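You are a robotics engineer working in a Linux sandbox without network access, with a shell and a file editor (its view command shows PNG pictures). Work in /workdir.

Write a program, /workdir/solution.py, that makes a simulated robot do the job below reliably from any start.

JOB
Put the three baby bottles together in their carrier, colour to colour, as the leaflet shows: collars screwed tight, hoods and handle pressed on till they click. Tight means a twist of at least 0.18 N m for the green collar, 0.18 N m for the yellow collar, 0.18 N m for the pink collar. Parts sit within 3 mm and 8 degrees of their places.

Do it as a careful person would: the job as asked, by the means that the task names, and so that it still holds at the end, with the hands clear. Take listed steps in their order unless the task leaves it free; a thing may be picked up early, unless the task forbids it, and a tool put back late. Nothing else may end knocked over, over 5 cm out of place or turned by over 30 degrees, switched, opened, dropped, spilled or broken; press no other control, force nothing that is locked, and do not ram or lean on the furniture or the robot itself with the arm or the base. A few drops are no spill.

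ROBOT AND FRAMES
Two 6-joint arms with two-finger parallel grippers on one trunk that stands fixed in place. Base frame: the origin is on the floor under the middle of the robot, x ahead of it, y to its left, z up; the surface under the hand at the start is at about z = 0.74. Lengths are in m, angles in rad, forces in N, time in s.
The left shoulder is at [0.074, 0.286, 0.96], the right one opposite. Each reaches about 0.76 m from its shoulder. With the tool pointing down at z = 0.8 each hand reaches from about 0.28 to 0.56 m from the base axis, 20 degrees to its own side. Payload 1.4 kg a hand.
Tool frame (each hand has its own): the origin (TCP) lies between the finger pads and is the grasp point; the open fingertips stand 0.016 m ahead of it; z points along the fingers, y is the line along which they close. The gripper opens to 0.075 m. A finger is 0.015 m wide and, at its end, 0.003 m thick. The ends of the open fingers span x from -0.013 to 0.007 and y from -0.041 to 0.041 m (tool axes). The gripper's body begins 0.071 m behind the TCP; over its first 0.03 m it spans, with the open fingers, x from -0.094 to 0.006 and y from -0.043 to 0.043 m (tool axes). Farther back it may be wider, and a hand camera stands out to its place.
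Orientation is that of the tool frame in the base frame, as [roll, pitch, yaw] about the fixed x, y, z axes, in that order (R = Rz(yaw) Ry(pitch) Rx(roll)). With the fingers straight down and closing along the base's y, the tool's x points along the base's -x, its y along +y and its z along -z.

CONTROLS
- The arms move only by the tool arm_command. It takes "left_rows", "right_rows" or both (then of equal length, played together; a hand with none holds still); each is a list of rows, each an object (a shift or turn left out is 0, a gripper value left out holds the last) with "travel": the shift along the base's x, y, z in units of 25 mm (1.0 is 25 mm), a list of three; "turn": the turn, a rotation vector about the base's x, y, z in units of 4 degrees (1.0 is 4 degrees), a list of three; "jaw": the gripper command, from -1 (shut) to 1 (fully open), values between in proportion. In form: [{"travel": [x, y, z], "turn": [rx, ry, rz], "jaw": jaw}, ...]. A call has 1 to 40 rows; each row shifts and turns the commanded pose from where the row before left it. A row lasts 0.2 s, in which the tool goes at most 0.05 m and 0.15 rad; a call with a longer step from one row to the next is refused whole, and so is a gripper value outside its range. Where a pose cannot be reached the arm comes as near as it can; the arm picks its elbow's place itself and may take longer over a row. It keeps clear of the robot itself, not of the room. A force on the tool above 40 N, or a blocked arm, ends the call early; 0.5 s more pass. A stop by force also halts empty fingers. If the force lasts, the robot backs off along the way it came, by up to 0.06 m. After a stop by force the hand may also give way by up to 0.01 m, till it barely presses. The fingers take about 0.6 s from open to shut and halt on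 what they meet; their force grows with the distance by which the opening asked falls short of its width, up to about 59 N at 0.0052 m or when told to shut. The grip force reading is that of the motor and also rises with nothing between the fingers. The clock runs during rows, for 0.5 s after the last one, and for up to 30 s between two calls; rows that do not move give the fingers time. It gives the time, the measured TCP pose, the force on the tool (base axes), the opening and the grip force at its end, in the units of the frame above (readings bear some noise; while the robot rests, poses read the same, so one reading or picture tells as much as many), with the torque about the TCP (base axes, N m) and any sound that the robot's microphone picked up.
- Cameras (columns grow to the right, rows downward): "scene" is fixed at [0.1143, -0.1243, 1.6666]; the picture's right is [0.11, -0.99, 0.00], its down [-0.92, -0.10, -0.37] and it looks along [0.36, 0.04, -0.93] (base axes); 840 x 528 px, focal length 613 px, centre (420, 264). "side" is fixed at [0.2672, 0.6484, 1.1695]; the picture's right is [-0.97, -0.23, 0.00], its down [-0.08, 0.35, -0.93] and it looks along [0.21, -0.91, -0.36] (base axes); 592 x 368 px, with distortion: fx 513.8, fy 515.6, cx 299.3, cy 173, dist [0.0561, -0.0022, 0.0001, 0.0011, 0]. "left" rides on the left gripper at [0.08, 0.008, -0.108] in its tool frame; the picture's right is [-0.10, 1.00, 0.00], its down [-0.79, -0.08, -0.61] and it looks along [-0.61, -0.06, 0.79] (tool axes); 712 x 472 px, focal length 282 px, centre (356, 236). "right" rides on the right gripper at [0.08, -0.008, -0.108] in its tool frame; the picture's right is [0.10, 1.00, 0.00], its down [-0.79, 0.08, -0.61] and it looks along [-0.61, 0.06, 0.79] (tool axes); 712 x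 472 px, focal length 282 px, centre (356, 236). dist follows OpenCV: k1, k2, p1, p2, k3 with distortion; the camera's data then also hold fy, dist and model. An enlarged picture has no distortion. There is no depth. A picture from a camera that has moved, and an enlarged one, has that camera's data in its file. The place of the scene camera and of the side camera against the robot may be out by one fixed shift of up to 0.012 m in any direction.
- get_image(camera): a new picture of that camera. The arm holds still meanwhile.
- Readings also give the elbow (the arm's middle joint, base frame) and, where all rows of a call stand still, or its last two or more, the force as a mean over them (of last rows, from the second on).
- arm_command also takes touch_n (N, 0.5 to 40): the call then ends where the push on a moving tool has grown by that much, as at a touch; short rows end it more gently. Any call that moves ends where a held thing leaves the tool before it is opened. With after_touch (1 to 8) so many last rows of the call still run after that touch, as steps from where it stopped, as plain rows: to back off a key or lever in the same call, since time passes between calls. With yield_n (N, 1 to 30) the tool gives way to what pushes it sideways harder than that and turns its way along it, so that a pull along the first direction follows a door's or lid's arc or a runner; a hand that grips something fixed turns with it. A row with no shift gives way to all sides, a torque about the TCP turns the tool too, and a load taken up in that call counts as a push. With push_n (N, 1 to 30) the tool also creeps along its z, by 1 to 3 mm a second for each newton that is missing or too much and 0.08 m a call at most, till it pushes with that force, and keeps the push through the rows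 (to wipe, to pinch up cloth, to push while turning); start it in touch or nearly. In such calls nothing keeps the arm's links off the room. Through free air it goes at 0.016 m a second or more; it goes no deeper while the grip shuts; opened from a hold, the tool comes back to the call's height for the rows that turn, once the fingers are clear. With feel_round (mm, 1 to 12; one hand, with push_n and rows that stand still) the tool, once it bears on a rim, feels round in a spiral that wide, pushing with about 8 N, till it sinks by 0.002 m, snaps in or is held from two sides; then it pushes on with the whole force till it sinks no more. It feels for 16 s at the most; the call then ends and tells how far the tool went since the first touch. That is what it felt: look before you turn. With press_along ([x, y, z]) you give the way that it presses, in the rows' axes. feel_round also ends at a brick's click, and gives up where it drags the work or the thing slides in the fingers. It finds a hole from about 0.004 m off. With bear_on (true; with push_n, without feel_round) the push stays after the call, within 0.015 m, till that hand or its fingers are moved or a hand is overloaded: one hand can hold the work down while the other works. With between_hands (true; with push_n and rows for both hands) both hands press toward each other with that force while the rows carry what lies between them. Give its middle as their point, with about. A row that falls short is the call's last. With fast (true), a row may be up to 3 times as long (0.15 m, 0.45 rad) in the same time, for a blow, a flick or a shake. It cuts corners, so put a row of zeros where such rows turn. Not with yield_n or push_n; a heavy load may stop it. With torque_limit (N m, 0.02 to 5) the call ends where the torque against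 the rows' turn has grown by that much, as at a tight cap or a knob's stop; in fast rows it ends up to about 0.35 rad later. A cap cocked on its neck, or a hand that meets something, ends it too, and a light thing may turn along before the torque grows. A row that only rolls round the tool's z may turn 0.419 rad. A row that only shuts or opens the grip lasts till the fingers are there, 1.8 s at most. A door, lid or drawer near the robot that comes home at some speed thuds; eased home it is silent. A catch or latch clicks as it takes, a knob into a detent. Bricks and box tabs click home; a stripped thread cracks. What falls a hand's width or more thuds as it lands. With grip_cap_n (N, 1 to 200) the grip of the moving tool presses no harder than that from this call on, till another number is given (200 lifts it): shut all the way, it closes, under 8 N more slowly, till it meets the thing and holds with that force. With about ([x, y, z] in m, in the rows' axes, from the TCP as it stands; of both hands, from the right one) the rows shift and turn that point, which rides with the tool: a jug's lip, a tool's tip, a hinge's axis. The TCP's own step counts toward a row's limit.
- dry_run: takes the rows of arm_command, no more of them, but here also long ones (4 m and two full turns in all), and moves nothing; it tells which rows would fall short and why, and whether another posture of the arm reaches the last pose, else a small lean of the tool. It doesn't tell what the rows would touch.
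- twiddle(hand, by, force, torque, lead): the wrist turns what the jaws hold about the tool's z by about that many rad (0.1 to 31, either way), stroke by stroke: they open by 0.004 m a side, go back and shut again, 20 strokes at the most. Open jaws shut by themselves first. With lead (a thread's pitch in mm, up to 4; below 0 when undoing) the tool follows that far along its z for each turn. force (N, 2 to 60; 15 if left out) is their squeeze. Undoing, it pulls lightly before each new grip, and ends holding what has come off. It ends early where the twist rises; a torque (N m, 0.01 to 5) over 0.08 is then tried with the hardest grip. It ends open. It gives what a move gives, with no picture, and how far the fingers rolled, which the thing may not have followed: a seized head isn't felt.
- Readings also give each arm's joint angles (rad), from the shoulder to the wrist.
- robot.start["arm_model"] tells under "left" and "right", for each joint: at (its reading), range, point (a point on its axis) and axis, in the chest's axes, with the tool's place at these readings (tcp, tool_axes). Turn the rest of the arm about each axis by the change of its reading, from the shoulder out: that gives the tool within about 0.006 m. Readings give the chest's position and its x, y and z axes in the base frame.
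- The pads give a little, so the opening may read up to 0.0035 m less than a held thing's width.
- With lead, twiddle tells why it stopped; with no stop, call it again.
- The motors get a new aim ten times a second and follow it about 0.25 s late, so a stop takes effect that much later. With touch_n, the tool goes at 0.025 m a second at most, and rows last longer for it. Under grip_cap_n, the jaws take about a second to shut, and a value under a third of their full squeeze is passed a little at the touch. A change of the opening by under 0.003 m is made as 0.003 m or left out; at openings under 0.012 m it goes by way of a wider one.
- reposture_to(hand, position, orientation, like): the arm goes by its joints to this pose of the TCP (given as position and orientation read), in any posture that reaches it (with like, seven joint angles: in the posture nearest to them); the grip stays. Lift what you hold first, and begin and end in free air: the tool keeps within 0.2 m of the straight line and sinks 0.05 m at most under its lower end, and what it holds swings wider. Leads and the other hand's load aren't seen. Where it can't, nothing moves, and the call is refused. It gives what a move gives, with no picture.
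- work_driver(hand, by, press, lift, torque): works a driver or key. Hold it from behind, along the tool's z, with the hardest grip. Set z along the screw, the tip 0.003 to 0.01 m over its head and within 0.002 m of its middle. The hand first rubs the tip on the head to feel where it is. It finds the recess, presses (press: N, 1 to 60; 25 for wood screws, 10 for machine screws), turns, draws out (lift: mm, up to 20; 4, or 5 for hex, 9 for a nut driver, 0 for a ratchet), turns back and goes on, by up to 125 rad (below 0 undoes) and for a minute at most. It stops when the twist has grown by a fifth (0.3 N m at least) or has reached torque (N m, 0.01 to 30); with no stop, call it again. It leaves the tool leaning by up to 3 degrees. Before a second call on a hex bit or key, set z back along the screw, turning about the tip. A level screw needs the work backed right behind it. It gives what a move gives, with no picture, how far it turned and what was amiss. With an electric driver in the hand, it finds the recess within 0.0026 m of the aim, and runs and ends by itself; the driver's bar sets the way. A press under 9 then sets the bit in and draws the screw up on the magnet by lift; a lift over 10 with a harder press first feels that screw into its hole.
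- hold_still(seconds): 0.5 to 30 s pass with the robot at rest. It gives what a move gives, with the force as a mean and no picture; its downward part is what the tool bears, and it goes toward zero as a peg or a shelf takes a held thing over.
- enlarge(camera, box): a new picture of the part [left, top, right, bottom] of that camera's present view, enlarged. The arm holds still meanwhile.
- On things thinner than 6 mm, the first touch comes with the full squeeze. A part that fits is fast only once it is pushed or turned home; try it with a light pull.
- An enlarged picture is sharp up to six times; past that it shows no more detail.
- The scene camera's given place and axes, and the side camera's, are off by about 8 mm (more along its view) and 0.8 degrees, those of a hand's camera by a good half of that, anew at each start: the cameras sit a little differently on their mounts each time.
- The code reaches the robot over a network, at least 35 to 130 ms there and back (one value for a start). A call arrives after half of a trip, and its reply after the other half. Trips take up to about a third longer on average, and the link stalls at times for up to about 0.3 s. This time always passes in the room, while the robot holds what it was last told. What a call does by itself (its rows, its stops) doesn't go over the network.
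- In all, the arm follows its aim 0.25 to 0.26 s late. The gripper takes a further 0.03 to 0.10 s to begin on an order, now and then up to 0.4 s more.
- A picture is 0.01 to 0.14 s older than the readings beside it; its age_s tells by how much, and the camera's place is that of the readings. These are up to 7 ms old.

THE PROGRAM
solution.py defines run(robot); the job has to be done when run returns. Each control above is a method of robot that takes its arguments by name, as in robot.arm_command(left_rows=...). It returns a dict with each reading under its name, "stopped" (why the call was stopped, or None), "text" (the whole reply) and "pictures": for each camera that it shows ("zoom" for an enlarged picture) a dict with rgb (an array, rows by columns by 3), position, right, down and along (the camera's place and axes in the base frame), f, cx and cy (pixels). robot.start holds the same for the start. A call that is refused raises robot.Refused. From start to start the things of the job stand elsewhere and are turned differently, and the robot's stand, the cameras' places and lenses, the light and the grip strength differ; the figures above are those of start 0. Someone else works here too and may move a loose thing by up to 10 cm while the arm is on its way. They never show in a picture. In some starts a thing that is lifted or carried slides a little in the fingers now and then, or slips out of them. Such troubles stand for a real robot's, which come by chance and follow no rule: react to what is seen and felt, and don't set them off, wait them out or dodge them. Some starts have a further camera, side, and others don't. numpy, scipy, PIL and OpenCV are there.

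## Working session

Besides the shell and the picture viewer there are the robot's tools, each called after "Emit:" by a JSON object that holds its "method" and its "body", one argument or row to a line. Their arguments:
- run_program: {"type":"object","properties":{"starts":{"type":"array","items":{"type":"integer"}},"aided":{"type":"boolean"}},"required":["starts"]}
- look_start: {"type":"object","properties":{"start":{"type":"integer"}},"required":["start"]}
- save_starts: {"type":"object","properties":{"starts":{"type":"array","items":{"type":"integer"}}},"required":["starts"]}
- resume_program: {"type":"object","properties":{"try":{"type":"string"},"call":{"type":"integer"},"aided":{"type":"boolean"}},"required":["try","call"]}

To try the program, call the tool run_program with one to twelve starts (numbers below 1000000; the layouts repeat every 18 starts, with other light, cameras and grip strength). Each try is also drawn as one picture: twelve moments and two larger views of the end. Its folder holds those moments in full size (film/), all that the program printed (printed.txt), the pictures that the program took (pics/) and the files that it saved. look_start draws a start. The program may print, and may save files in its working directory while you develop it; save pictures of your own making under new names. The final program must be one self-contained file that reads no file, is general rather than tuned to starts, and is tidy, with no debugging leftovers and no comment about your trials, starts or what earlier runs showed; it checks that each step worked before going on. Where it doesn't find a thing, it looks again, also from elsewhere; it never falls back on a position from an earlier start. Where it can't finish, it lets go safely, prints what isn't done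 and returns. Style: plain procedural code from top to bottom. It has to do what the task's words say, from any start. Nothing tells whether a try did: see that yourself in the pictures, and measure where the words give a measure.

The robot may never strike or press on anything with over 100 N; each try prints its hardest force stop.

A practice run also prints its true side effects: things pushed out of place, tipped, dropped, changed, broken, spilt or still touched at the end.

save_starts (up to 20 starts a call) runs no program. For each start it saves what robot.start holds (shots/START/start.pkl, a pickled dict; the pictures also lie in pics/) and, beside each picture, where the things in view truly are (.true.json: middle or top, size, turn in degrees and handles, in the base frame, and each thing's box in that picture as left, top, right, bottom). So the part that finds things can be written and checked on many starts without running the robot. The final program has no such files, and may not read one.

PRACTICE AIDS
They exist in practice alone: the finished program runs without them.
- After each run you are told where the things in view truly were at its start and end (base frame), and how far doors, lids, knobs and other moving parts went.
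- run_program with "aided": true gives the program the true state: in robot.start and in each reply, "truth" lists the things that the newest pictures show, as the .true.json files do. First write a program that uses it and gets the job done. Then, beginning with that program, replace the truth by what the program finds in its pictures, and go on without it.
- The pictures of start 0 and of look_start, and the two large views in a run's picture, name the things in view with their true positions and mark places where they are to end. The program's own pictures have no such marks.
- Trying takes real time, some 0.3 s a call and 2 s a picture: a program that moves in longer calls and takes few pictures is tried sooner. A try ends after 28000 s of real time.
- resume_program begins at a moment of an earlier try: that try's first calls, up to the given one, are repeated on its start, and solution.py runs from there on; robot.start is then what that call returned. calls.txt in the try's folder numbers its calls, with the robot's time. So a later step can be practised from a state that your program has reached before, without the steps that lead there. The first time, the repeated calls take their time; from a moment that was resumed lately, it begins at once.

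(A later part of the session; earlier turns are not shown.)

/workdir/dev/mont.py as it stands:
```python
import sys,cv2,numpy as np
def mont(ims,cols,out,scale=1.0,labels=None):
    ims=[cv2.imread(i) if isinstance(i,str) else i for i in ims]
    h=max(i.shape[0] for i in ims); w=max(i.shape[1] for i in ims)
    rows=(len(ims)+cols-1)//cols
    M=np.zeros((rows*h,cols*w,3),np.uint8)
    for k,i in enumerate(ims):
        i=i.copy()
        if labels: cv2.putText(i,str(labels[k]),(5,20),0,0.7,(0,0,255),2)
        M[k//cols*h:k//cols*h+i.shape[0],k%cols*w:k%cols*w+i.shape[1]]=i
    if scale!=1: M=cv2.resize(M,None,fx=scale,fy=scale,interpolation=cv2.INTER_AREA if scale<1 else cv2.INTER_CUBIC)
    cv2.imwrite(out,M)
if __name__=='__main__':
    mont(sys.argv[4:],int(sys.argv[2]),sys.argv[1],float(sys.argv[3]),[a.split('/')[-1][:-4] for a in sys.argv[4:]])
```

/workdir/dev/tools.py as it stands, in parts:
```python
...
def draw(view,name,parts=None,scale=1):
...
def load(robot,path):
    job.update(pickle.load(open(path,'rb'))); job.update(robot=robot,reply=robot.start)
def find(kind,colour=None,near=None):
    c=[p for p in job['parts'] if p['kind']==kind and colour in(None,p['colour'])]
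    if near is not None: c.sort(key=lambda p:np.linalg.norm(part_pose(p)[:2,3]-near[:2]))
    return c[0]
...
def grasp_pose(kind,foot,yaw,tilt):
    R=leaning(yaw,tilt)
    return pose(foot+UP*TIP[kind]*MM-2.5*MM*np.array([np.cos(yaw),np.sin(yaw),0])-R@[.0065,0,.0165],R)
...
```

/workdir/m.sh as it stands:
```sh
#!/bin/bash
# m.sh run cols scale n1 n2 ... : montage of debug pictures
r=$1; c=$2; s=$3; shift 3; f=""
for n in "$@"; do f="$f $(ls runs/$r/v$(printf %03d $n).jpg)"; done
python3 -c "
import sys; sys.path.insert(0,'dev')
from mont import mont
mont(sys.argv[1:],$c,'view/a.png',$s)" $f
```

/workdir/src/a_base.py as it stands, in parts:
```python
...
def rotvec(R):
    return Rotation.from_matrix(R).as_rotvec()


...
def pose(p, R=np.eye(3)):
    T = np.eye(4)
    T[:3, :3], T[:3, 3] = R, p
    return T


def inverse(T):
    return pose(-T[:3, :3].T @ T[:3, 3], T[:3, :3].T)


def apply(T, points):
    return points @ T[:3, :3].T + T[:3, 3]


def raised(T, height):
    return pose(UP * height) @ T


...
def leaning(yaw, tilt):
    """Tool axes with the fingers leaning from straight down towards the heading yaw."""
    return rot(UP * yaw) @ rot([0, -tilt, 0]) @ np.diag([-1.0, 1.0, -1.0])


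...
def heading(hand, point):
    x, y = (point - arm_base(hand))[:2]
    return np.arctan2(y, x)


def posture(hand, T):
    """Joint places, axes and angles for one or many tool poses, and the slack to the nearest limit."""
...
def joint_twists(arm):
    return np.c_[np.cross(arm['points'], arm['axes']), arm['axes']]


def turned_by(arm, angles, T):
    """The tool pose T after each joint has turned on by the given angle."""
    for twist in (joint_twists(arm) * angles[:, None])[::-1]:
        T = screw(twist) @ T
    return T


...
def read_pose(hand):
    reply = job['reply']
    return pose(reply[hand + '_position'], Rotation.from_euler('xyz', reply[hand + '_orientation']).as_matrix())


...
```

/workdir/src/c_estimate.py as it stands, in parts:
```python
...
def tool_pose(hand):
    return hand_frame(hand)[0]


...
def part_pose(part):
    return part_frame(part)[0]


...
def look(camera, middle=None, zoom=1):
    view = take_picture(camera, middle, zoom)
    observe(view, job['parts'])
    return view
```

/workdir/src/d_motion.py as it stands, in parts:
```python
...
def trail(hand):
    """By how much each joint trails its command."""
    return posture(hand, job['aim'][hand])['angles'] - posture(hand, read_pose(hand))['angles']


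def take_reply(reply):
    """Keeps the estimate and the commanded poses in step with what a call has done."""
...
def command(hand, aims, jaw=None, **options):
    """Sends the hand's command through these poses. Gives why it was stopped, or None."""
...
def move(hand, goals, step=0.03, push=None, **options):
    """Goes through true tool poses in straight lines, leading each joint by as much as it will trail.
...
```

Emit:
{"method": "run_program", "body": {
  "starts": [14],
  "aided": true
}}

```text
start 14: the program ran to its end; ended at 169 s after 178 calls; force stops 0; side effects: none; picture: runs/014_start14/film.png
truly, at the start (base frame, m): bottle carrier middle [0.482, 0.045, 0.753], turned -90.0 degrees; green baby bottle middle [0.507, 0.219, 0.796], turned -77.0 degrees; vent insert middle [0.314, 0.021, 0.749], turned 17.0 degrees; bottle teat middle [0.299, 0.11, 0.758], turned 38.0 degrees; yellow baby bottle middle [0.42, 0.273, 0.796], turned -113.0 degrees; vent insert middle [0.217, 0.057, 0.749], turned 160.0 degrees; bottle teat middle [0.285, 0.287, 0.758], turned 87.0 degrees; pink baby bottle middle [0.295, 0.196, 0.796], turned -144.0 degrees; vent insert middle [0.414, -0.161, 0.749], turned -56.0 degrees; bottle teat middle [0.38, 0.104, 0.758], turned 17.0 degrees; green collar middle [0.366, -0.057, 0.749], turned 76.0 degrees; green hood middle [0.51, -0.124, 0.763], turned 103.0 degrees; yellow collar middle [0.376, 0.173, 0.749], turned 90.0 degrees; yellow hood middle [0.306, -0.174, 0.763], turned 180.0 degrees; pink collar middle [0.584, 0.127, 0.749], turned 86.0 degrees; pink hood middle [0.279, -0.042, 0.763], turned -74.0 degrees
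truly, at the end (base frame, m): bottle carrier middle [0.481, 0.046, 0.753], turned -90.0 degrees; green baby bottle middle [0.462, 0.122, 0.803], turned -81.0 degrees; vent insert middle [0.462, 0.121, 0.857], turned 44.0 degrees; bottle teat middle [0.299, 0.11, 0.758], turned 38.0 degrees; yellow baby bottle middle [0.462, 0.045, 0.803], turned -131.0 degrees; vent insert middle [0.217, 0.057, 0.749], turned 160.0 degrees; bottle teat middle [0.285, 0.287, 0.758], turned 87.0 degrees; pink baby bottle middle [0.461, -0.031, 0.803], turned -135.0 degrees; vent insert middle [0.414, -0.161, 0.749], turned -56.0 degrees; bottle teat middle [0.465, 0.12, 0.881], turned 1.0 degrees; green collar middle [0.366, -0.057, 0.749], turned 76.0 degrees; green hood middle [0.51, -0.124, 0.763], turned 103.0 degrees; yellow collar middle [0.376, 0.173, 0.749], turned 90.0 degrees; yellow hood middle [0.306, -0.174, 0.763], turned 180.0 degrees; pink collar middle [0.584, 0.127, 0.749], turned 86.0 degrees; pink hood middle [0.279, -0.042, 0.763], turned -74.0 degrees
 0.9  2.5] M[0.05 0.05 0.  ] w0.0462 g17.2  
  in [ 1.19 -0.38 -1.27] green bottle [463.7 121.2 745.8] tilt [-0. -0.] fit 0.36/107 white carrier [482.1  45.6 740.2] tilt [-0.  0.] fit 0.86/510 t106.3 F[ 1.9 -0.4  2.3] M[0.01 0.07 0.  ] w0.0462 g17.3  
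released green bottle [463.7 121.6 744.6] tilt [-0.5  0.2] fit 0.52/173 {'name': 'green baby bottle', 'centre': [0.461, 0.122, 0.803], 'yaw': -81.0, 'tilt': 0, 'foot_top_z': [0.747, 0.859]}
SAVED 109.8
grasp miss [0.86 0.43 0.55] t119.2 F[-1.2  2.5 -2.2] M[-0.09 -0.05 -0.11] w0.0543 g0.0  
shut t121.4 F[ 0.   1.3 -0.8] M[-0.05 -0.01 -0.07] w0.0329 g12.3  
held blue vent [313.6  20.2 764.6] tilt [-0.4  0.3] fit 0.79/172 in tool [ 8.15  0.03 22.75] t122.5 F[ 0.  -0.7 -3.2] M[-0.08 -0.05 -0.08] w0.0331 g12.6  
  off [1.26 1.37 0.48] [ 0.14 -0.09]
  off [ 0.76  1.93 -0.7 ] [0.34 0.02]
  off [-1.1  -0.19 -1.58] [ 0.43 -0.09]
  off [-1.32 -0.08 -0.4 ] [0.03 0.12]
  off [-1.08  0.05 -0.48] [ 0.02 -0.05]
  off [-1.09  0.15 -0.34] [ 0.08 -0.07]
  off [-0.09 -0.61  1.07] [ 0.04 -0.  ]
  in [ 5.45 -2.72 11.09] blue vent [467.5 118.9 858.9] tilt [-1.5  0.7] fit 0.43/168 green bottle [461.8 121.8 746.8] tilt [ 0.1 -0.1] fit 0.52/267 t137.0 F[ 0.  -0.5  2.5] M[-0.03  0.06 -0.03] w0.0329 g12.5  
released blue vent [467.4 118.9 858.9] tilt [-1.5  0.7] fit 0.35/131 {'name': 'vent insert', 'centre': [0.461, 0.122, 0.862], 'yaw': 46.0, 'tilt': 17, 'foot_top_z': [0.848, 0.876]}
grasp miss [ 0.55 -1.04 -0.02] t148.1 F[ 0.  -0.1  2.8] M[0.08 0.09 0.07] w0.052 g0.1  
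shut t151.0 F[ 1.9 -2.1  0.5] M[0.08 0.08 0.07] w0.0216 g10.0  
held amber teat [378.  104.7 761.8] tilt [-0.7  1.5] fit 0.55/162 in tool [ 5.15 -0.46 21.62] t152.7 F[-0.1  0.3 -2.4] M[ 0.02 -0.07 -0.01] w0.0205 g7.2  
  off [-1.63  0.54 -2.62] [0.3  0.06]
  off [-1.47  0.39 -2.59] [0.24 0.05]
  off [-1.68  0.99 -2.  ] [ 0.2  -0.21]
  off [ 0.04  0.92 -0.31] [-0.18 -0.29]
  off [-0.5  -0.34 -0.36] [-0.1  -0.09]
  in [ 3.94 -2.2   4.44] amber teat [466.7 119.3 865.4] tilt [-0.7 -0. ] fit 0.69/159 green bottle [462.3 121.8 746.9] tilt [ 0.2 -0.1] fit 0.62/190 t163.8 F[ 1.6 -0.9  2.1] M[0.08 0.06 0.02] w0.0202 g7.6  
released amber teat [465.5 120.3 862.7] tilt [ 1.6 -0.2] fit 0.77/207 {'name': 'bottle teat', 'centre': [0.465, 0.12, 0.881], 'yaw': 1.0, 'tilt': 6, 'foot_top_z': [0.861, 0.901]}
SAVED 167.1
green collar [366.2 -57.  740.1] tilt [0. 0.] fit 0.78/50 {'name': 'green collar', 'centre': [0.366, -0.057, 0.749], 'yaw': 76.0, 'tilt': 0, 'foot_top_z': [0.74, 0.758]}
```

```bash
cd /workdir; cat runs/014_start14/printed.txt | cut -c1-230 | head -60; ./m.sh 014_start14 3 0.75 26 27 28 29 30 31
```

```text
left eye [ 1.21 -1.68 -2.69  0.03 -1.46 -2.93] 1.0
right eye [-0.58 -1.24  9.65 -0.03 -0.75 -2.03] 0.9705882352941176
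grasp miss [-0.2  -0.11 -0.46] t30.7 F[ 2.4 -2.1 -2.7] M[0.   0.01 0.05] w0.066 g0.1  
shut t32.8 F[0.5 0.  0.8] M[ 0.01 -0.01  0.02] w0.046 g16.7  
held pink bottle [294.9 197.2 763.7] tilt [ 1.  -1.2] fit 0.66/383 in tool [32.65  0.08 75.15] t34.0 F[-0.2 -1.7 -5.5] M[-0.06 -0.1   0.01] w0.0465 g19.5  
  off [-0.83  0.89 -2.37] [ 0.45 -0.43]
  off [ 0.09 -0.01 -2.3 ] [ 0.28 -0.35]
  off [-0.72  0.67 -7.26] [ 0.22 -0.25]
  off [-1.74  1.43 -5.5 ] [ 0.46 -0.34]
  off [ 0.41 -0.43  2.47] [-0.19  0.2 ]
  off [ 0.26 -0.04  2.36] [-0.14  0.06]
  off [ 0.69 -1.01  3.5 ] [-0.14  0.12]
  in [ 1.18 -1.61 15.47] pink bottle [464.  -32.7 762.5] tilt [-0.5  0.4] fit 0.85/183 white carrier [482.5  45.  740.1] tilt [0. 0.] fit 0.76/547 t48.5 F[ 0.2 -1.   1.8] M[ 0.02  0.06 -0.05] w0.046 g16.1  
  in [ 0.32 -0.83 -1.14] pink bottle [462.7 -31.8 745.9] tilt [-0.2  0.3] fit 0.84/151 white carrier [482.3  45.  740.1] tilt [0. 0.] fit 0.75/628 t50.2 F[0.  0.7 2.3] M[ 0.06  0.14 -0.01] w0.046 g16.2  
released pink bottle [462.1 -31.4 745.1] tilt [-0.2  0.1] fit 0.96/184 {'name': 'pink baby bottle', 'centre': [0.462, -0.031, 0.803], 'yaw': -135.0, 'tilt': 0, 'foot_top_z': [0.747, 0.859]}
grasp miss [ 0.93 -1.11  0.98] t63.8 F[-5.8 -1.4 -0.1] M[ 0.04 -0.06  0.1 ] w0.066 g0.0  
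shut t65.6 F[-2.1 -0.6  0.6] M[0.   0.01 0.01] w0.0462 g16.6  
held yellow bottle [418.1 273.2 763.3] tilt [ 2.7 -0.3] fit 0.69/368 in tool [39.3  -0.07 69.24] t66.7 F[ 0.1 -0.5 -3.8] M[-0.03 -0.05  0.02] w0.046 g16.3  
  off [0.39 0.17 0.61] [0.03 0.3 ]
  in [ 0.22 -0.08 10.21] yellow bottle [462.7  45.4 757.3] tilt [ 0.  -0.2] fit 0.71/133 white carrier [482.3  45.4 740.1] tilt [0. 0.] fit 0.78/753 t74.3 F[-0.8  0.9  2. ] M[ 0.    0.13 -0.05] w0.046 g17.1  
  in [ 0.91 -0.95 -0.68] yellow bottle [463.3  44.6 746.4] tilt [-0.1 -0.4] fit 0.75/112 white carrier [482.2  45.4 740.1] tilt [0. 0.] fit 0.78/794 t75.8 F[ 0.3 -0.3  2.6] M[ 0.01  0.1  -0.03] w0.046 g16.4  
released yellow bottle [462.7  44.9 744.9] tilt [ 0.2 -0.2] fit 0.92/187 {'name': 'yellow baby bottle', 'centre': [0.462, 0.045, 0.803], 'yaw': -131.0, 'tilt': 0, 'foot_top_z': [0.747, 0.859]}
grasp miss [ 0.28 -0.24  1.6 ] t88.6 F[ 3.2 -0.4 -3.8] M[ 0.03 -0.07 -0.01] w0.066 g0.2  
shut t90.3 F[ 1.1  0.8 -0.4] M[0.06 0.01 0.03] w0.0462 g17.1  
held green bottle [504.1 220.2 763.5] tilt [ 0.4 -0.1] fit 0.48/363 in tool [36.86 -0.22 68.15] t91.5 F[ 0.3 -0.5 -3.3] M[-0.05 -0.12  0.01] w0.0462 g17.4  
  off [ 1.51  0.86 -2.16] [-0.21  0.25]
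  off [-3.63  1.16 -3.77] [ 0.6  -0.33]
  off [-1.52  0.94 -2.67] [ 0.16 -0.29]
  off [-1.22  0.56 -1.66] [ 0.33 -0.24]
  off [ 1.05 -0.48 -0.61] [ 0.04 -0.04]
  off [ 2.13 -1.    3.22] [-0.51  0.3 ]
  off [ 1.58 -0.91  2.67] [-0.25  0.3 ]
  in [ 1.41 -0.97 12.03] green bottle [464.2 120.6 759.1] tilt [-0.   0.2] fit 0.38/133 white carrier [482.3  45.5 740.2] tilt [-0.  0.] fit 0.85/507 t104.8 F[-1.1  0.9  2.5] M[0.05 0.05 0.  ] w0.0462 g17.2  
  in [ 1.19 -0.38 -1.27] green bottle [463.7 121.2 745.8] tilt [-0. -0.] fit 0.36/107 white carrier [482.1  45.6 740.2] tilt [-0.  0.] fit 0.86/510 t106.3 F[ 1.9 -0.4  2.3] M[0.01 0.07 0.  ] w0.0462 g17.3  
released green bottle [463.7 121.6 744.6] tilt [-0.5  0.2] fit 0.52/173 {'name': 'green baby bottle', 'centre': [0.461, 0.122, 0.803], 'yaw': -81.0, 'tilt': 0, 'foot_top_z': [0.747, 0.859]}
SAVED 109.8
grasp miss [0.86 0.43 0.55] t119.2 F[-1.2  2.5 -2.2] M[-0.09 -0.05 -0.11] w0.0543 g0.0  
shut t121.4 F[ 0.   1.3 -0.8] M[-0.05 -0.01 -0.07] w0.0329 g12.3  
held blue vent [313.6  20.2 764.6] tilt [-0.4  0.3] fit 0.79/172 in tool [ 8.15  0.03 22.75] t122.5 F[ 0.  -0.7 -3.2] M[-0.08 -0.05 -0.08] w0.0331 g12.6  
  off [1.26 1.37 0.48] [ 0.14 -0.09]
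  off [ 0.76  1.93 -0.7 ] [0.34 0.02]
  off [-1.1  -0.19 -1.58] [ 0.43 -0.09]
  off [-1.32 -0.08 -0.4 ] [0.03 0.12]
  off [-1.08  0.05 -0.48] [ 0.02 -0.05]
  off [-1.09  0.15 -0.34] [ 0.08 -0.07]
  off [-0.09 -0.61  1.07] [ 0.04 -0.  ]
  in [ 5.45 -2.72 11.09] blue vent [467.5 118.9 858.9] tilt [-1.5  0.7] fit 0.43/168 green bottle [461.8 121.8 746.8] tilt [ 0.1 -0.1] fit 0.52/267 t137.0 F[ 0.  -0.5  2.5] M[-0.03  0.06 -0.03] w0.0329 g12.5  
released blue vent [467.4 118.9 858.9] tilt [-1.5  0.7] fit 0.35/131 {'name': 'vent insert', 'centre': [0.461, 0.122, 0.862], 'yaw': 46.0, 'tilt': 17, 'foot_top_z': [0.848, 0.876]}
grasp miss [ 0.55 -1.04 -0.02] t148.1 F[ 0.  -0.1  2.8] M[0.08 0.09 0.07] w0.052 g0.1  
shut t151.0 F[ 1.9 -2.1  0.5] M[0.08 0.08 0.07] w0.0216 g10.0  
held amber teat [378.  104.7 761.8] tilt [-0.7  1.5] fit 0.55/162 in tool [ 5.15 -0.46 21.62] t152.7 F[-0.1  0.3 -2.4] M[ 0.02 -0.07 -0.01] w0.0205 g7.2  
  off [-1.63  0.54 -2.62] [0.3  0.06]
  off [-1.47  0.39 -2.59] [0.24 0.05]
  off [-1.68  0.99 -2.  ] [ 0.2  -0.21]
  off [ 0.04  0.92 -0.31] [-0.18 -0.29]
  off [-0.5  -0.34 -0.36] [-0.1  -0.09]
  in [ 3.94 -2.2   4.44] amber teat [466.7 119.3 865.4] tilt [-0.7 -0. ] fit 0.69/159 green bottle [462.3 121.8 746.9] tilt [ 0.2 -0.1] fit 0.62/190 t163.8 F[ 1.6 -0.9  2.1] M[0.08 0.06 0.02] w0.0202 g7.6  
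released amber teat [465.5 120.3 862.7] tilt [ 1.6 -0.2] fit 0.77/207 {'name': 'bottle teat', 'centre': [0.465, 0.12, 0.881], 'yaw': 1.0, 'tilt': 6, 'foot_top_z': [0.861, 0.901]}
SAVED 167.1
green collar [366.2 -57.  740.1] tilt [0. 0.] fit 0.78/50 {'name': 'green collar', 'centre': [0.366, -0.057, 0.749], 'yaw': 76.0, 'tilt': 0, 'foot_top_z': [0.74, 0.758]}
```

View /workdir/view/a.png

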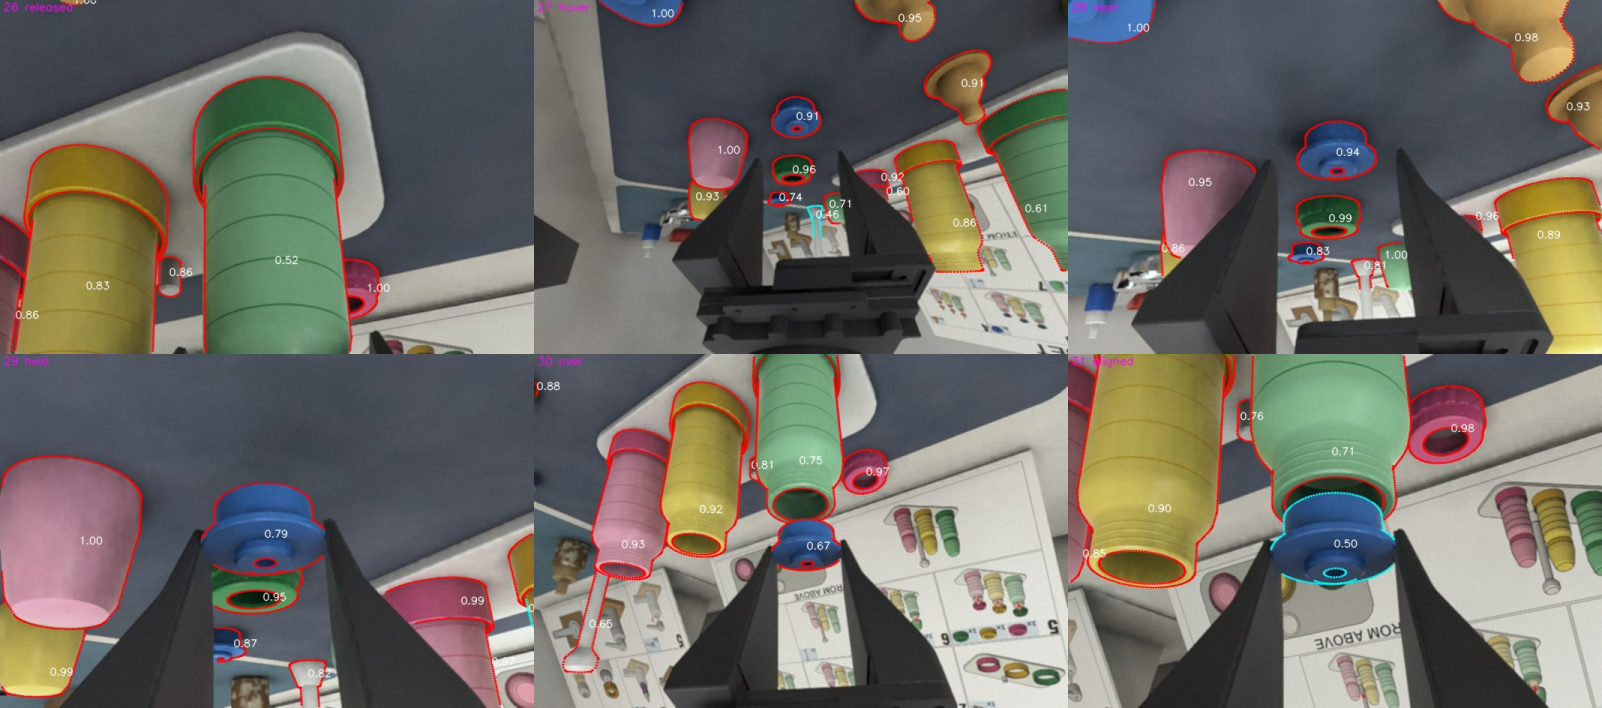

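```bash
cd /workdir; tail -5 runs/014_start14/calls.txt; cat > solution.py <<'EOF'
import sys; sys.path.insert(0,'/workdir/dev')
from tools import *
def run(robot):
    load(robot,'/workdir/runs/014_start14/s2.pkl'); job['n']=100
    h='left'; b=find('bottle','yellow'); rng=np.random.default_rng(0)
    move(h,[raised(tool_pose(h),.06)])
    top=apply(part_pose(b),UP*.112)
    o='right'; yaw=heading(o,top); move(o,[pose(top-.17*np.array([np.cos(yaw),np.sin(yaw),0])+UP*.09,leaning(yaw,25*DEG))]); draw(look(o),'helper'); draw(look(o,top,4),'helper')
    G=grasp_pose('vent',top+UP*.004,heading(h,top),30*DEG)
    move(h,[raised(G,.05),G],jaw=.6); draw(look(h,top,2),'at')
    out=[]
    for mode in ('same','same_slow','dither'):
        base=job['aim'][h].copy(); arm=posture(h,read_pose(h)); Jt=joint_twists(arm)
        if mode=='same':
            base0=base
        base=base0
        up=posture(h,raised(read_pose(h),.01))['angles']-arm['angles']; print('up10',up*1e3)
        for i in range(9):
            d=rng.uniform(-.002,.002,3)*(i>1); A=pose(d)@base
            back=np.array([.012,*(np.sign(up[1:4])*[.055,.04,.04]),0,0])
            if mode=='same': aims=[turned_by(arm,back*s,A) for s in (.6,1,1,.6,.3,0)]
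            elif mode=='same_slow': aims=[turned_by(arm,back*s,A) for s in (.6,1,1,.6,.4,.3,.2,.1,0)]
            else: aims=[turned_by(arm,np.array([.0045,.02,.014,.015,0,0])*np.sign(back)*s,A) for s in (2,2,-1.6,-1.6,1.4,1.4,-1.2,-1.2,1.1,1.1,-1,-1,.9,.9,-.8,-.8,0)]
            command(h,aims); v=look(h,top,2)
            T=inverse(pose(part_pose(b)[:3,3]))@tool_pose(h); tip=apply(T,np.array([.006,0,.016]))
            out.append((mode,d,tip,read_pose(h)[:3,3],trail(h)))
            e=tip-d-(out[0][2]); print(mode,'d',d*1e3,'err',e*1e3,'read',(read_pose(h)[:3,3]-d-out[0][3])*1e3,'trail',np.round(trail(h)*1e3))
    pickle.dump(out,open('out.pkl','wb'))
EOF
```

```text
174 167.2 s enlarge
175 167.6 s get_image
176 168.8 s arm_command
177 168.8 s get_image
178 169.2 s get_image
```

Emit:
{"method": "resume_program", "body": {
  "try": "014_start14",
  "call": 175,
  "aided": true
}}

```text
start 14: the program ran to its end; ended at 259 s after 60 calls; force stops 0; side effects: none; picture: runs/015_start14/film.png
truly, at the start (base frame, m): bottle carrier middle [0.482, 0.045, 0.753], turned -90.0 degrees; green baby bottle middle [0.507, 0.219, 0.796], turned -77.0 degrees; vent insert middle [0.314, 0.021, 0.749], turned 17.0 degrees; bottle teat middle [0.299, 0.11, 0.758], turned 38.0 degrees; yellow baby bottle middle [0.42, 0.273, 0.796], turned -113.0 degrees; vent insert middle [0.217, 0.057, 0.749], turned 160.0 degrees; bottle teat middle [0.285, 0.287, 0.758], turned 87.0 degrees; pink baby bottle middle [0.295, 0.196, 0.796], turned -144.0 degrees; vent insert middle [0.414, -0.161, 0.749], turned -56.0 degrees; bottle teat middle [0.38, 0.104, 0.758], turned 17.0 degrees; green collar middle [0.366, -0.057, 0.749], turned 76.0 degrees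; green hood middle [0.51, -0.124, 0.763], turned 103.0 degrees; yellow collar middle [0.376, 0.173, 0.749], turned 90.0 degrees; yellow hood middle [0.306, -0.174, 0.763], turned 180.0 degrees; pink collar middle [0.584, 0.127, 0.749], turned 86.0 degrees; pink hood middle [0.279, -0.042, 0.763], turned -74.0 degrees
truly, at the end (base frame, m): bottle carrier middle [0.481, 0.046, 0.753], turned -90.0 degrees; green baby bottle middle [0.462, 0.122, 0.803], turned -81.0 degrees; vent insert middle [0.462, 0.121, 0.857], turned 44.0 degrees; bottle teat middle [0.299, 0.11, 0.758], turned 38.0 degrees; yellow baby bottle middle [0.462, 0.045, 0.803], turned -131.0 degrees; vent insert middle [0.217, 0.057, 0.749], turned 160.0 degrees; bottle teat middle [0.285, 0.287, 0.758], turned 87.0 degrees; pink baby bottle middle [0.461, -0.031, 0.803], turned -135.0 degrees; vent insert middle [0.414, -0.161, 0.749], turned -56.0 degrees; bottle teat middle [0.465, 0.12, 0.881], turned 1.0 degrees; green collar middle [0.366, -0.057, 0.749], turned 76.0 degrees; green hood middle [0.51, -0.124, 0.763], turned 103.0 degrees; yellow collar middle [0.376, 0.173, 0.749], turned 90.0 degrees; yellow hood middle [0.306, -0.174, 0.763], turned 180.0 degrees; pink collar middle [0.584, 0.127, 0.749], turned 86.0 degrees; pink hood middle [0.279, -0.042, 0.763], turned -74.0 degrees
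3.  16.  10. -11.   1.   1.]
same d [-0.8  -0.31 -1.89] err [-1.3  -1.04 -1.22] read [-0.5  -0.69 -0.61] trail [-6.  6. 15. -7.  4. -2.]
same d [-1.5   0.68  0.59] err [-2.45 -0.44  0.45] read [-1.6   1.02  0.51] trail [-8. 16.  3. -3.  7. -3.]
same d [ 0.46 -0.47  1.99] err [-3.64 -0.08  0.22] read [-3.36  0.27  0.51] trail [-5. 19.  0. -4.  7. -2.]
up10 [  0.   -10.3  -25.66  35.96   0.     0.  ]
same_slow d [0. 0. 0.] err [-2.08 -1.38 -0.16] read [-1.8 -0.8 -0.1] trail [-4. 10. 12. -9.  4. -1.]
same_slow d [ 0. -0. -0.] err [-2.37 -1.08  0.38] read [-2.3 -0.6  0.4] trail [ -4.  12.  10. -10.   5.  -3.]
same_slow d [ 0.89  0.1  -0.76] err [-3.7  -0.08 -0.93] read [-3.49  0.2  -0.64] trail [-4. 16. -0. -3.  4. -1.]
same_slow d [-0.06  1.56  1.74] err [-2.31 -1.73 -1.3 ] read [-1.84 -1.06 -1.14] trail [-3.  8. 10. -5.  2. -1.]
same_slow d [-0.57  0.29 -0.71] err [-1.99 -0.55 -1.62] read [-1.63 -0.09 -1.49] trail [-5.  8.  9. -5.  3. -3.]
same_slow d [ 0.38 -0.65 -0.43] err [-2.23 -1.21 -1.26] read [-2.18 -0.85 -1.17] trail [-3. 10.  6. -3.  3. -3.]
same_slow d [ 1.56 -1.09  0.49] err [-2.48 -1.14 -1.71] read [-2.16 -0.71 -1.39] trail [-3.  9.  9. -5.  2. -3.]
same_slow d [-1.66  1.33  1.15] err [-3.28 -0.76 -0.92] read [-2.94 -0.13 -0.75] trail [-3. 14.  2. -2.  3. -3.]
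same_slow d [-1.04  1.51 -1.77] err [-2.8  -0.44 -1.47] read [-2.46  0.09 -1.43] trail [ -4.   8.  10. -11.   1.  -2.]
up10 [  0.   -10.94 -24.82  35.76   0.     0.  ]
dither d [-0. -0. -0.] err [ -7.26  -3.41 -11.91] read [ -6.3  -3.1 -11.3] trail [  7. -12.   7.  -6.  -2.  -2.]
dither d [ 0. -0. -0.] err [ -7.63  -2.02 -11.66] read [ -5.9  -0.8 -10.9] trail [ 3. -5. -3.  1. -4. -0.]
dither d [-0.38 -1.21 -1.64] err [ -6.68  -0.79 -12.28] read [ -5.42   0.21 -11.46] trail [-1. -4. -8.  7.  4. -6.]
dither d [ 0.32 -0.81  0.69] err [ -8.51   1.53 -12.22] read [ -6.72   3.01 -11.49] trail [-4. -2. -7. -7.  2. -4.]
dither d [-1.2   1.77 -0.54] err [ -7.08  -2.33 -10.17] read [-6.3  -1.67 -9.66] trail [ 3. -3. -3.  0.  2. -1.]
dither d [-1.58  0.52  1.71] err [ -6.75  -0.46 -10.76] read [ -5.82   0.18 -10.21] trail [ 0. -4. -1. -4.  1. -4.]
dither d [-0.24  1.82 -0.  ] err [ -7.34  -0.88 -12.82] read [ -5.76   0.58 -12.3 ] trail [-1. -7. -4.  1.  2. -0.]
dither d [-0.3   0.48  1.98] err [ -6.26  -0.63 -12.21] read [ -5.     0.42 -11.68] trail [ -1. -11.   5.  -7.   1.  -4.]
dither d [ 1.8  -0.16  1.03] err [ -4.15  -1.53 -12.08] read [ -3.4   -0.84 -11.63] trail [ -1. -14.   7.  -1.   3.  -5.]
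```

```bash
cd /workdir; head -12 runs/015_start14/printed.txt; ./m.sh 015_start14 3 0.75 101 102 103
```

```text
up10 [  0.   -10.45 -25.44  35.89   0.     0.  ]
same d [ 0. -0. -0.] err [0. 0. 0.] read [0. 0. 0.] trail [-4.  8. 14. -6. -5. -4.]
same d [-0.  0.  0.] err [-1.45  0.44 -0.75] read [-1.6  0.5 -0.8] trail [-6. 12.  4. -2.  2. -2.]
same d [0.43 0.92 0.17] err [-1.6  -0.97 -0.79] read [-1.53 -0.92 -0.47] trail [-3.  9. 11. -6.  1. -0.]
same d [ 1.74  1.26 -1.99] err [-2.4  -1.92  1.64] read [-2.04 -1.06  1.69] trail [-2. 15. 10. -8. -1.  0.]
same d [ 1.43 -1.87  0.92] err [-2.21  0.3  -0.66] read [-1.93  0.77 -0.62] trail [-5. 13.  5. -5.  1. -2.]
same d [-1.3   1.45  0.17] err [-2.56 -0.86  2.09] read [-2.4  -0.45  2.03] trail [ -3.  16.  10. -11.   1.   1.]
same d [-0.8  -0.31 -1.89] err [-1.3  -1.04 -1.22] read [-0.5  -0.69 -0.61] trail [-6.  6. 15. -7.  4. -2.]
same d [-1.5   0.68  0.59] err [-2.45 -0.44  0.45] read [-1.6   1.02  0.51] trail [-8. 16.  3. -3.  7. -3.]
same d [ 0.46 -0.47  1.99] err [-3.64 -0.08  0.22] read [-3.36  0.27  0.51] trail [-5. 19.  0. -4.  7. -2.]
up10 [  0.   -10.3  -25.66  35.96   0.     0.  ]
same_slow d [0. 0. 0.] err [-2.08 -1.38 -0.16] read [-1.8 -0.8 -0.1] trail [-4. 10. 12. -9.  4. -1.]
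```

View /workdir/view/a.png

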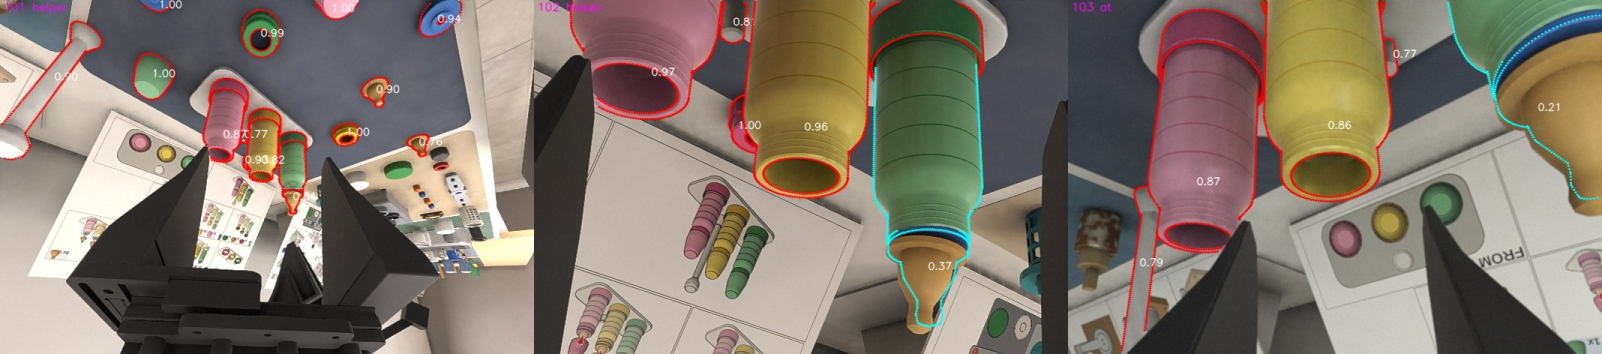

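```bash
cd /workdir; cat > solution.py <<'EOF'
import sys; sys.path.insert(0,'/workdir/dev')
from tools import *
def run(robot):
    load(robot,'/workdir/runs/014_start14/s2.pkl'); job['n']=100
    h='left'; b=find('bottle','yellow'); rng=np.random.default_rng(0)
    move(h,[raised(tool_pose(h),.08)])
    top=apply(part_pose(b),UP*.112)
    G=grasp_pose('vent',top+UP*.06,heading(h,top),30*DEG)
    move(h,[G],jaw=.6)
    base=job['aim'][h].copy(); arm=posture(h,read_pose(h))
    up=posture(h,raised(read_pose(h),.01))['angles']-arm['angles']; sg=np.r_[1,np.sign(up[1:4]),0,0]
    R=rot(-UP*heading(h,top))
    modes={'one':(np.array([.025,.06,.06,.06,0,0]),(1,1,1,0)),
           'three':(np.array([.06,.13,.13,.13,0,0]),(.5,1,1,1,.66,.33,0)),
           'two':(np.array([.03,.08,.08,.08,0,0]),(1,1,1,.5,0)),
           'kick':(np.array([.025,.06,.06,.06,0,0]),(1,1,1,-.1,0)),
           'kick2':(np.array([.025,.06,.06,.06,0,0]),(1,1,1,0,.2)),
           'short':(np.array([.016,.05,.04,.04,0,0]),(1,1,1,0))}
    for mode,(back,ss) in modes.items():
        E=[];Q=[]
        for i in range(12):
            d=rng.uniform(-.002,.002,3); A=pose(d)@base
            path=[job['aim'][h]]+[turned_by(arm,back*sg*s,A) for s in ss]
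            rows=[{'travel': ((B[:3, 3] - A[:3, 3]) / 0.025).tolist(), 'turn': (rotvec(B[:3, :3] @ A[:3, :3].T) / (4 * DEG)).tolist()} for A, B in zip(path, path[1:])]
            job['aim'][h]=path[-1]; take_reply(robot.arm_command(left_rows=rows))
            E.append(R@(read_pose(h)[:3,3]-A[:3,3])*1e3); Q.append(trail(h)*1e3)
        print(mode,'mean',np.mean(E,0),'sd',np.std(E,0),'trail',np.mean(Q,0).round(),np.std(Q,0).round(1))
EOF
```

```text
(no output)
```

Emit:
{"method": "resume_program", "body": {
  "try": "014_start14",
  "call": 175,
  "aided": true
}}

```text
start 14: the program crashed; ended at 186 s after 15 calls; force stops 0; side effects: none; picture: runs/016_start14/film.png
truly, at the start (base frame, m): bottle carrier middle [0.482, 0.045, 0.753], turned -90.0 degrees; green baby bottle middle [0.507, 0.219, 0.796], turned -77.0 degrees; vent insert middle [0.314, 0.021, 0.749], turned 17.0 degrees; bottle teat middle [0.299, 0.11, 0.758], turned 38.0 degrees; yellow baby bottle middle [0.42, 0.273, 0.796], turned -113.0 degrees; vent insert middle [0.217, 0.057, 0.749], turned 160.0 degrees; bottle teat middle [0.285, 0.287, 0.758], turned 87.0 degrees; pink baby bottle middle [0.295, 0.196, 0.796], turned -144.0 degrees; vent insert middle [0.414, -0.161, 0.749], turned -56.0 degrees; bottle teat middle [0.38, 0.104, 0.758], turned 17.0 degrees; green collar middle [0.366, -0.057, 0.749], turned 76.0 degrees; green hood middle [0.51, -0.124, 0.763], turned 103.0 degrees; yellow collar middle [0.376, 0.173, 0.749], turned 90.0 degrees; yellow hood middle [0.306, -0.174, 0.763], turned 180.0 degrees; pink collar middle [0.584, 0.127, 0.749], turned 86.0 degrees; pink hood middle [0.279, -0.042, 0.763], turned -74.0 degrees
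truly, at the end (base frame, m): bottle carrier middle [0.481, 0.046, 0.753], turned -90.0 degrees; green baby bottle middle [0.462, 0.122, 0.803], turned -81.0 degrees; vent insert middle [0.462, 0.121, 0.857], turned 44.0 degrees; bottle teat middle [0.299, 0.11, 0.758], turned 38.0 degrees; yellow baby bottle middle [0.462, 0.045, 0.803], turned -131.0 degrees; vent insert middle [0.217, 0.057, 0.749], turned 160.0 degrees; bottle teat middle [0.285, 0.287, 0.758], turned 87.0 degrees; pink baby bottle middle [0.461, -0.031, 0.803], turned -135.0 degrees; vent insert middle [0.414, -0.161, 0.749], turned -56.0 degrees; bottle teat middle [0.465, 0.12, 0.881], turned 1.0 degrees; green collar middle [0.366, -0.057, 0.749], turned 76.0 degrees; green hood middle [0.51, -0.124, 0.763], turned 103.0 degrees; yellow collar middle [0.376, 0.173, 0.749], turned 90.0 degrees; yellow hood middle [0.306, -0.174, 0.763], turned 180.0 degrees; pink collar middle [0.584, 0.127, 0.749], turned 86.0 degrees; pink hood middle [0.279, -0.042, 0.763], turned -74.0 degrees
one mean [ 2.29  3.14 10.85] sd [1.41 2.37 1.6 ] trail [-6. 16. 11. -3. -2.  0.] [5.3 5.3 7.  6.2 2.  2.6]
Traceback (most recent call last):
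  File "solution.py", line 25, in run
    job['aim'][h]=path[-1]; take_reply(robot.arm_command(left_rows=rows))
                                       ~~~~~~~~~~~~~~~~~^^^^^^^^^^^^^^^^
Refused: row 1 steps farther than a row can; nothing moved
```

```bash
cd /workdir; python3 - <<'EOF'
s=open('solution.py').read()
a=s.index("    modes={"); b=s.index("    for mode,")
s=s[:a]+"""    B=np.array([.016,.055,.045,.045,0,0])
    modes={'s10':(B,(.6,1,1,.6,.4,.3,.2,.1,0)),
           's05':(B,(.6,1,1,.7,.5,.4,.3,.25,.2,.15,.1,.05,0)),
           's02':(B,(.6,1,1,.7,.5,.4,.3,.25,.2,.18,.16,.14,.12,.1,.08,.06,.04,.02,0)),
           'long':(B*1.6,(.4,.7,1,1,.8,.7,.6,.5,.42,.35,.28,.22,.17,.12,.08,.05,.02,0)),
           'even':(B*1.6,(.4,.7,1,1,.9,.8,.7,.6,.5,.4,.3,.2,.1,0)),
           'jig':(B,(.6,1,1,.7,.5,.3,.4,.2,.3,.1,.2,.05,.15,0,.1,0,.1,0))}
"""+s[b:]
open('solution.py','w').write(s)
EOF
```

```text
(no output)
```

Emit:
{"method": "resume_program", "body": {
  "try": "014_start14",
  "call": 175,
  "aided": true
}}

```text
start 14: the program ran to its end; ended at 429 s after 74 calls; force stops 0; side effects: none; picture: runs/017_start14/film.png
truly, at the start (base frame, m): bottle carrier middle [0.482, 0.045, 0.753], turned -90.0 degrees; green baby bottle middle [0.507, 0.219, 0.796], turned -77.0 degrees; vent insert middle [0.314, 0.021, 0.749], turned 17.0 degrees; bottle teat middle [0.299, 0.11, 0.758], turned 38.0 degrees; yellow baby bottle middle [0.42, 0.273, 0.796], turned -113.0 degrees; vent insert middle [0.217, 0.057, 0.749], turned 160.0 degrees; bottle teat middle [0.285, 0.287, 0.758], turned 87.0 degrees; pink baby bottle middle [0.295, 0.196, 0.796], turned -144.0 degrees; vent insert middle [0.414, -0.161, 0.749], turned -56.0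 degrees; bottle teat middle [0.38, 0.104, 0.758], turned 17.0 degrees; green collar middle [0.366, -0.057, 0.749], turned 76.0 degrees; green hood middle [0.51, -0.124, 0.763], turned 103.0 degrees; yellow collar middle [0.376, 0.173, 0.749], turned 90.0 degrees; yellow hood middle [0.306, -0.174, 0.763], turned 180.0 degrees; pink collar middle [0.584, 0.127, 0.749], turned 86.0 degrees; pink hood middle [0.279, -0.042, 0.763], turned -74.0 degrees
truly, at the end (base frame, m): bottle carrier middle [0.481, 0.046, 0.753], turned -90.0 degrees; green baby bottle middle [0.462, 0.122, 0.803], turned -81.0 degrees; vent insert middle [0.462, 0.121, 0.857], turned 44.0 degrees; bottle teat middle [0.299, 0.11, 0.758], turned 38.0 degrees; yellow baby bottle middle [0.462, 0.045, 0.803], turned -131.0 degrees; vent insert middle [0.217, 0.057, 0.749], turned 160.0 degrees; bottle teat middle [0.285, 0.287, 0.758], turned 87.0 degrees; pink baby bottle middle [0.461, -0.031, 0.803], turned -135.0 degrees; vent insert middle [0.414, -0.161, 0.749], turned -56.0 degrees; bottle teat middle [0.465, 0.12, 0.881], turned 1.0 degrees; green collar middle [0.366, -0.057, 0.749], turned 76.0 degrees; green hood middle [0.51, -0.124, 0.763], turned 103.0 degrees; yellow collar middle [0.376, 0.173, 0.749], turned 90.0 degrees; yellow hood middle [0.306, -0.174, 0.763], turned 180.0 degrees; pink collar middle [0.584, 0.127, 0.749], turned 86.0 degrees; pink hood middle [0.279, -0.042, 0.763], turned -74.0 degrees
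s10 mean [0.43 1.75 7.72] sd [0.57 0.69 1.  ] trail [ -3.  11.  11. -10.  -1.   1.] [1.3 3.6 5.5 4.1 1.8 2.1]
s05 mean [0.71 0.74 8.83] sd [0.26 0.77 0.6 ] trail [ -2.  12.  13. -11.   0.   2.] [1.6 1.9 2.7 3.  1.1 1.1]
s02 mean [-0.14  1.5  11.09] sd [0.41 0.84 1.53] trail [-5. 22.  5. -7.  5. -2.] [2.6 4.7 4.1 3.1 3.2 3. ]
long mean [ 0.25  1.49 15.13] sd [0.53 0.87 0.55] trail [-5. 32.  2. -3.  7. -3.] [2.5 2.5 4.6 3.8 2.6 2.5]
even mean [ 0.32  0.64 16.96] sd [0.62 1.14 1.36] trail [-3. 34.  6. -6.  6. -3.] [2.5 2.9 4.3 3.8 1.3 1.6]
jig mean [ 0.11  0.17 16.62] sd [0.59 0.54 1.16] trail [-3. 36.  1. -2.  9. -8.] [1.2 3.3 5.1 3.6 1.8 1.6]
```

```bash
cd /workdir; cat > solution.py <<'EOF'
import sys; sys.path.insert(0,'/workdir/dev')
from tools import *
def run(robot):
    load(robot,'/workdir/runs/014_start14/s2.pkl'); job['n']=100
    h='left'; b=find('bottle','yellow'); rng=np.random.default_rng(0)
    move(h,[raised(tool_pose(h),.08)])
    top=apply(part_pose(b),UP*.112)
    G=grasp_pose('vent',top+UP*.08,heading(h,top),30*DEG)
    move(h,[G],jaw=.6)
    P0=read_pose(h)
    def go(name,rows,n):
        E=[]
        for i in range(n):
            job['reply']=robot.arm_command(left_rows=[{'travel':list(map(float,r[:3])),'turn':list(map(float,r[3:]))} for r in rows]); T=read_pose(h)
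            E.append(np.r_[(T[:3,3]-P0[:3,3]),rotvec(T[:3,:3]@P0[:3,:3].T)]*1e3)
        E=np.array(E); print(name); print(np.round(E[:,[0,1,2,4]].T,1))
    z=np.array([0,0,1.,0,0,0]); y=np.array([0,0,0,0,1.,0])
    go('round',[z*.8]+[-z*.1]*8,8)
    print(job['reply']['text'])
    go('small',[z*.8]+[-z*.025]*32,8)
    go('tiny',[z*.8]+[-z*.1]*7+[-z*.004]*25,8)
    go('round',[z*.8]+[-z*.1]*8,8)
    for i in range(2): robot.hold_still(seconds=30)
    go('round',[z*.8]+[-z*.1]*8,8)
EOF
```

```text
(no output)
```

Emit:
{"method": "resume_program", "body": {
  "try": "014_start14",
  "call": 175,
  "aided": true
}}

```text
start 14: the program ran to its end; ended at 402 s after 44 calls; force stops 0; side effects: none; picture: runs/018_start14/film.png
truly, at the start (base frame, m): bottle carrier middle [0.482, 0.045, 0.753], turned -90.0 degrees; green baby bottle middle [0.507, 0.219, 0.796], turned -77.0 degrees; vent insert middle [0.314, 0.021, 0.749], turned 17.0 degrees; bottle teat middle [0.299, 0.11, 0.758], turned 38.0 degrees; yellow baby bottle middle [0.42, 0.273, 0.796], turned -113.0 degrees; vent insert middle [0.217, 0.057, 0.749], turned 160.0 degrees; bottle teat middle [0.285, 0.287, 0.758], turned 87.0 degrees; pink baby bottle middle [0.295, 0.196, 0.796], turned -144.0 degrees; vent insert middle [0.414, -0.161, 0.749], turned -56.0 degrees; bottle teat middle [0.38, 0.104, 0.758], turned 17.0 degrees; green collar middle [0.366, -0.057, 0.749], turned 76.0 degrees; green hood middle [0.51, -0.124, 0.763], turned 103.0 degrees; yellow collar middle [0.376, 0.173, 0.749], turned 90.0 degrees; yellow hood middle [0.306, -0.174, 0.763], turned 180.0 degrees; pink collar middle [0.584, 0.127, 0.749], turned 86.0 degrees; pink hood middle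 [0.279, -0.042, 0.763], turned -74.0 degrees
truly, at the end (base frame, m): bottle carrier middle [0.481, 0.046, 0.753], turned -90.0 degrees; green baby bottle middle [0.462, 0.122, 0.803], turned -81.0 degrees; vent insert middle [0.462, 0.121, 0.857], turned 44.0 degrees; bottle teat middle [0.299, 0.11, 0.758], turned 38.0 degrees; yellow baby bottle middle [0.462, 0.045, 0.803], turned -131.0 degrees; vent insert middle [0.217, 0.057, 0.749], turned 160.0 degrees; bottle teat middle [0.285, 0.287, 0.758], turned 87.0 degrees; pink baby bottle middle [0.461, -0.031, 0.803], turned -135.0 degrees; vent insert middle [0.414, -0.161, 0.749], turned -56.0 degrees; bottle teat middle [0.465, 0.12, 0.881], turned 1.0 degrees; green collar middle [0.366, -0.057, 0.749], turned 76.0 degrees; green hood middle [0.51, -0.124, 0.763], turned 103.0 degrees; yellow collar middle [0.376, 0.173, 0.749], turned 90.0 degrees; yellow hood middle [0.306, -0.174, 0.763], turned 180.0 degrees; pink collar middle [0.584, 0.127, 0.749], turned 86.0 degrees; pink hood middle [0.279, -0.042, 0.763], turned -74.0 degrees
round
[[  4.4   5.4   4.5   4.9   4.7   4.8   4.9   4.7]
 [ -3.6  -3.8  -3.3  -3.6  -3.4  -3.4  -4.4  -3.6]
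 [  1.7   1.9  -0.8  -0.6  -0.7  -1.3   0.5   0. ]
 [-10.9 -10.9  -6.7  -8.4  -7.9  -7.9  -8.3  -7.9]]
t: 188.9
left_position: [0.4602, 0.0423, 0.9698]
left_orientation: [-3.095, 0.557, 2.578]
left_ft_force: [1.5, -0.7, 1.2]
left_moment: [0.05, 0.04, -0.03]
left_width: 0.0603
left_gripper_force: 0.0
left_joint angles: [0.555, 0.449, 0.0, 1.367, 0.77, 1.518, -0.007]
left_elbow: [0.1741, 0.2289, 1.1978]
right_position: [0.3086, -0.4141, 1.0458]
right_orientation: [3.098, 0.306, 2.632]
right_ft_force: [-0.9, 0.4, -0.3]
right_moment: [-0.04, -0.04, -0.04]
right_width: 0.075
right_gripper_force: 0.1
right_joint angles: [-0.454, -0.079, 0.0, 1.63, 1.285, 1.545, 0.052]
right_elbow: [0.059, -0.2999, 1.223]
left joints allow a turn about the tool's z of: [2.094, -2.094]
chest position: [-0.0001, 0.0001, 0.9601]
chest axes: [[1.0, 0.0, 0.0], [0.0, 1.0, 0.0], [0.0, 0.0, 1.0]]
small
[[ 4.5  4.7  3.9  5.2  4.2  4.8  4.5  5.7]
 [-4.4 -3.9 -4.4 -4.4 -4.2 -4.6 -4.  -4.2]
 [-0.4  1.9  1.8  4.7  3.2  5.7  4.2  6.6]
 [-7.5 -7.5 -6.2 -8.8 -5.3 -8.7 -5.3 -8.7]]
tiny
[[ 4.3  4.8  3.4  4.1  3.8  4.3  4.2  3.8]
 [-4.2 -4.7 -4.3 -4.4 -4.9 -4.7 -4.8 -5.3]
 [ 5.5  5.8  2.8  4.9  4.1  4.4  4.1  4.1]
 [-5.3 -7.  -1.1 -1.9 -1.9 -2.7 -2.7 -1.9]]
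round
[[ 4.9  3.4  3.9  4.1  4.2  3.6  3.5  4.7]
 [-4.3 -4.7 -4.7 -4.7 -4.3 -4.3 -5.2 -5.3]
 [ 4.7  3.2  4.4  4.3  2.6  1.7  4.9  6. ]
 [-4.4 -0.2 -1.  -2.7 -1.  -0.2 -1.  -4.4]]
round
[[ 4.2  3.7  3.6  4.6  4.1  3.7  3.7  3.7]
 [-4.9 -4.8 -4.3 -5.  -5.2 -3.8 -5.3 -4.9]
 [ 2.9  3.5  3.6  5.1  4.6  2.1  3.3  3.3]
 [-1.   0.3  0.3 -1.8 -1.   2.4  0.7 -1. ]]
```

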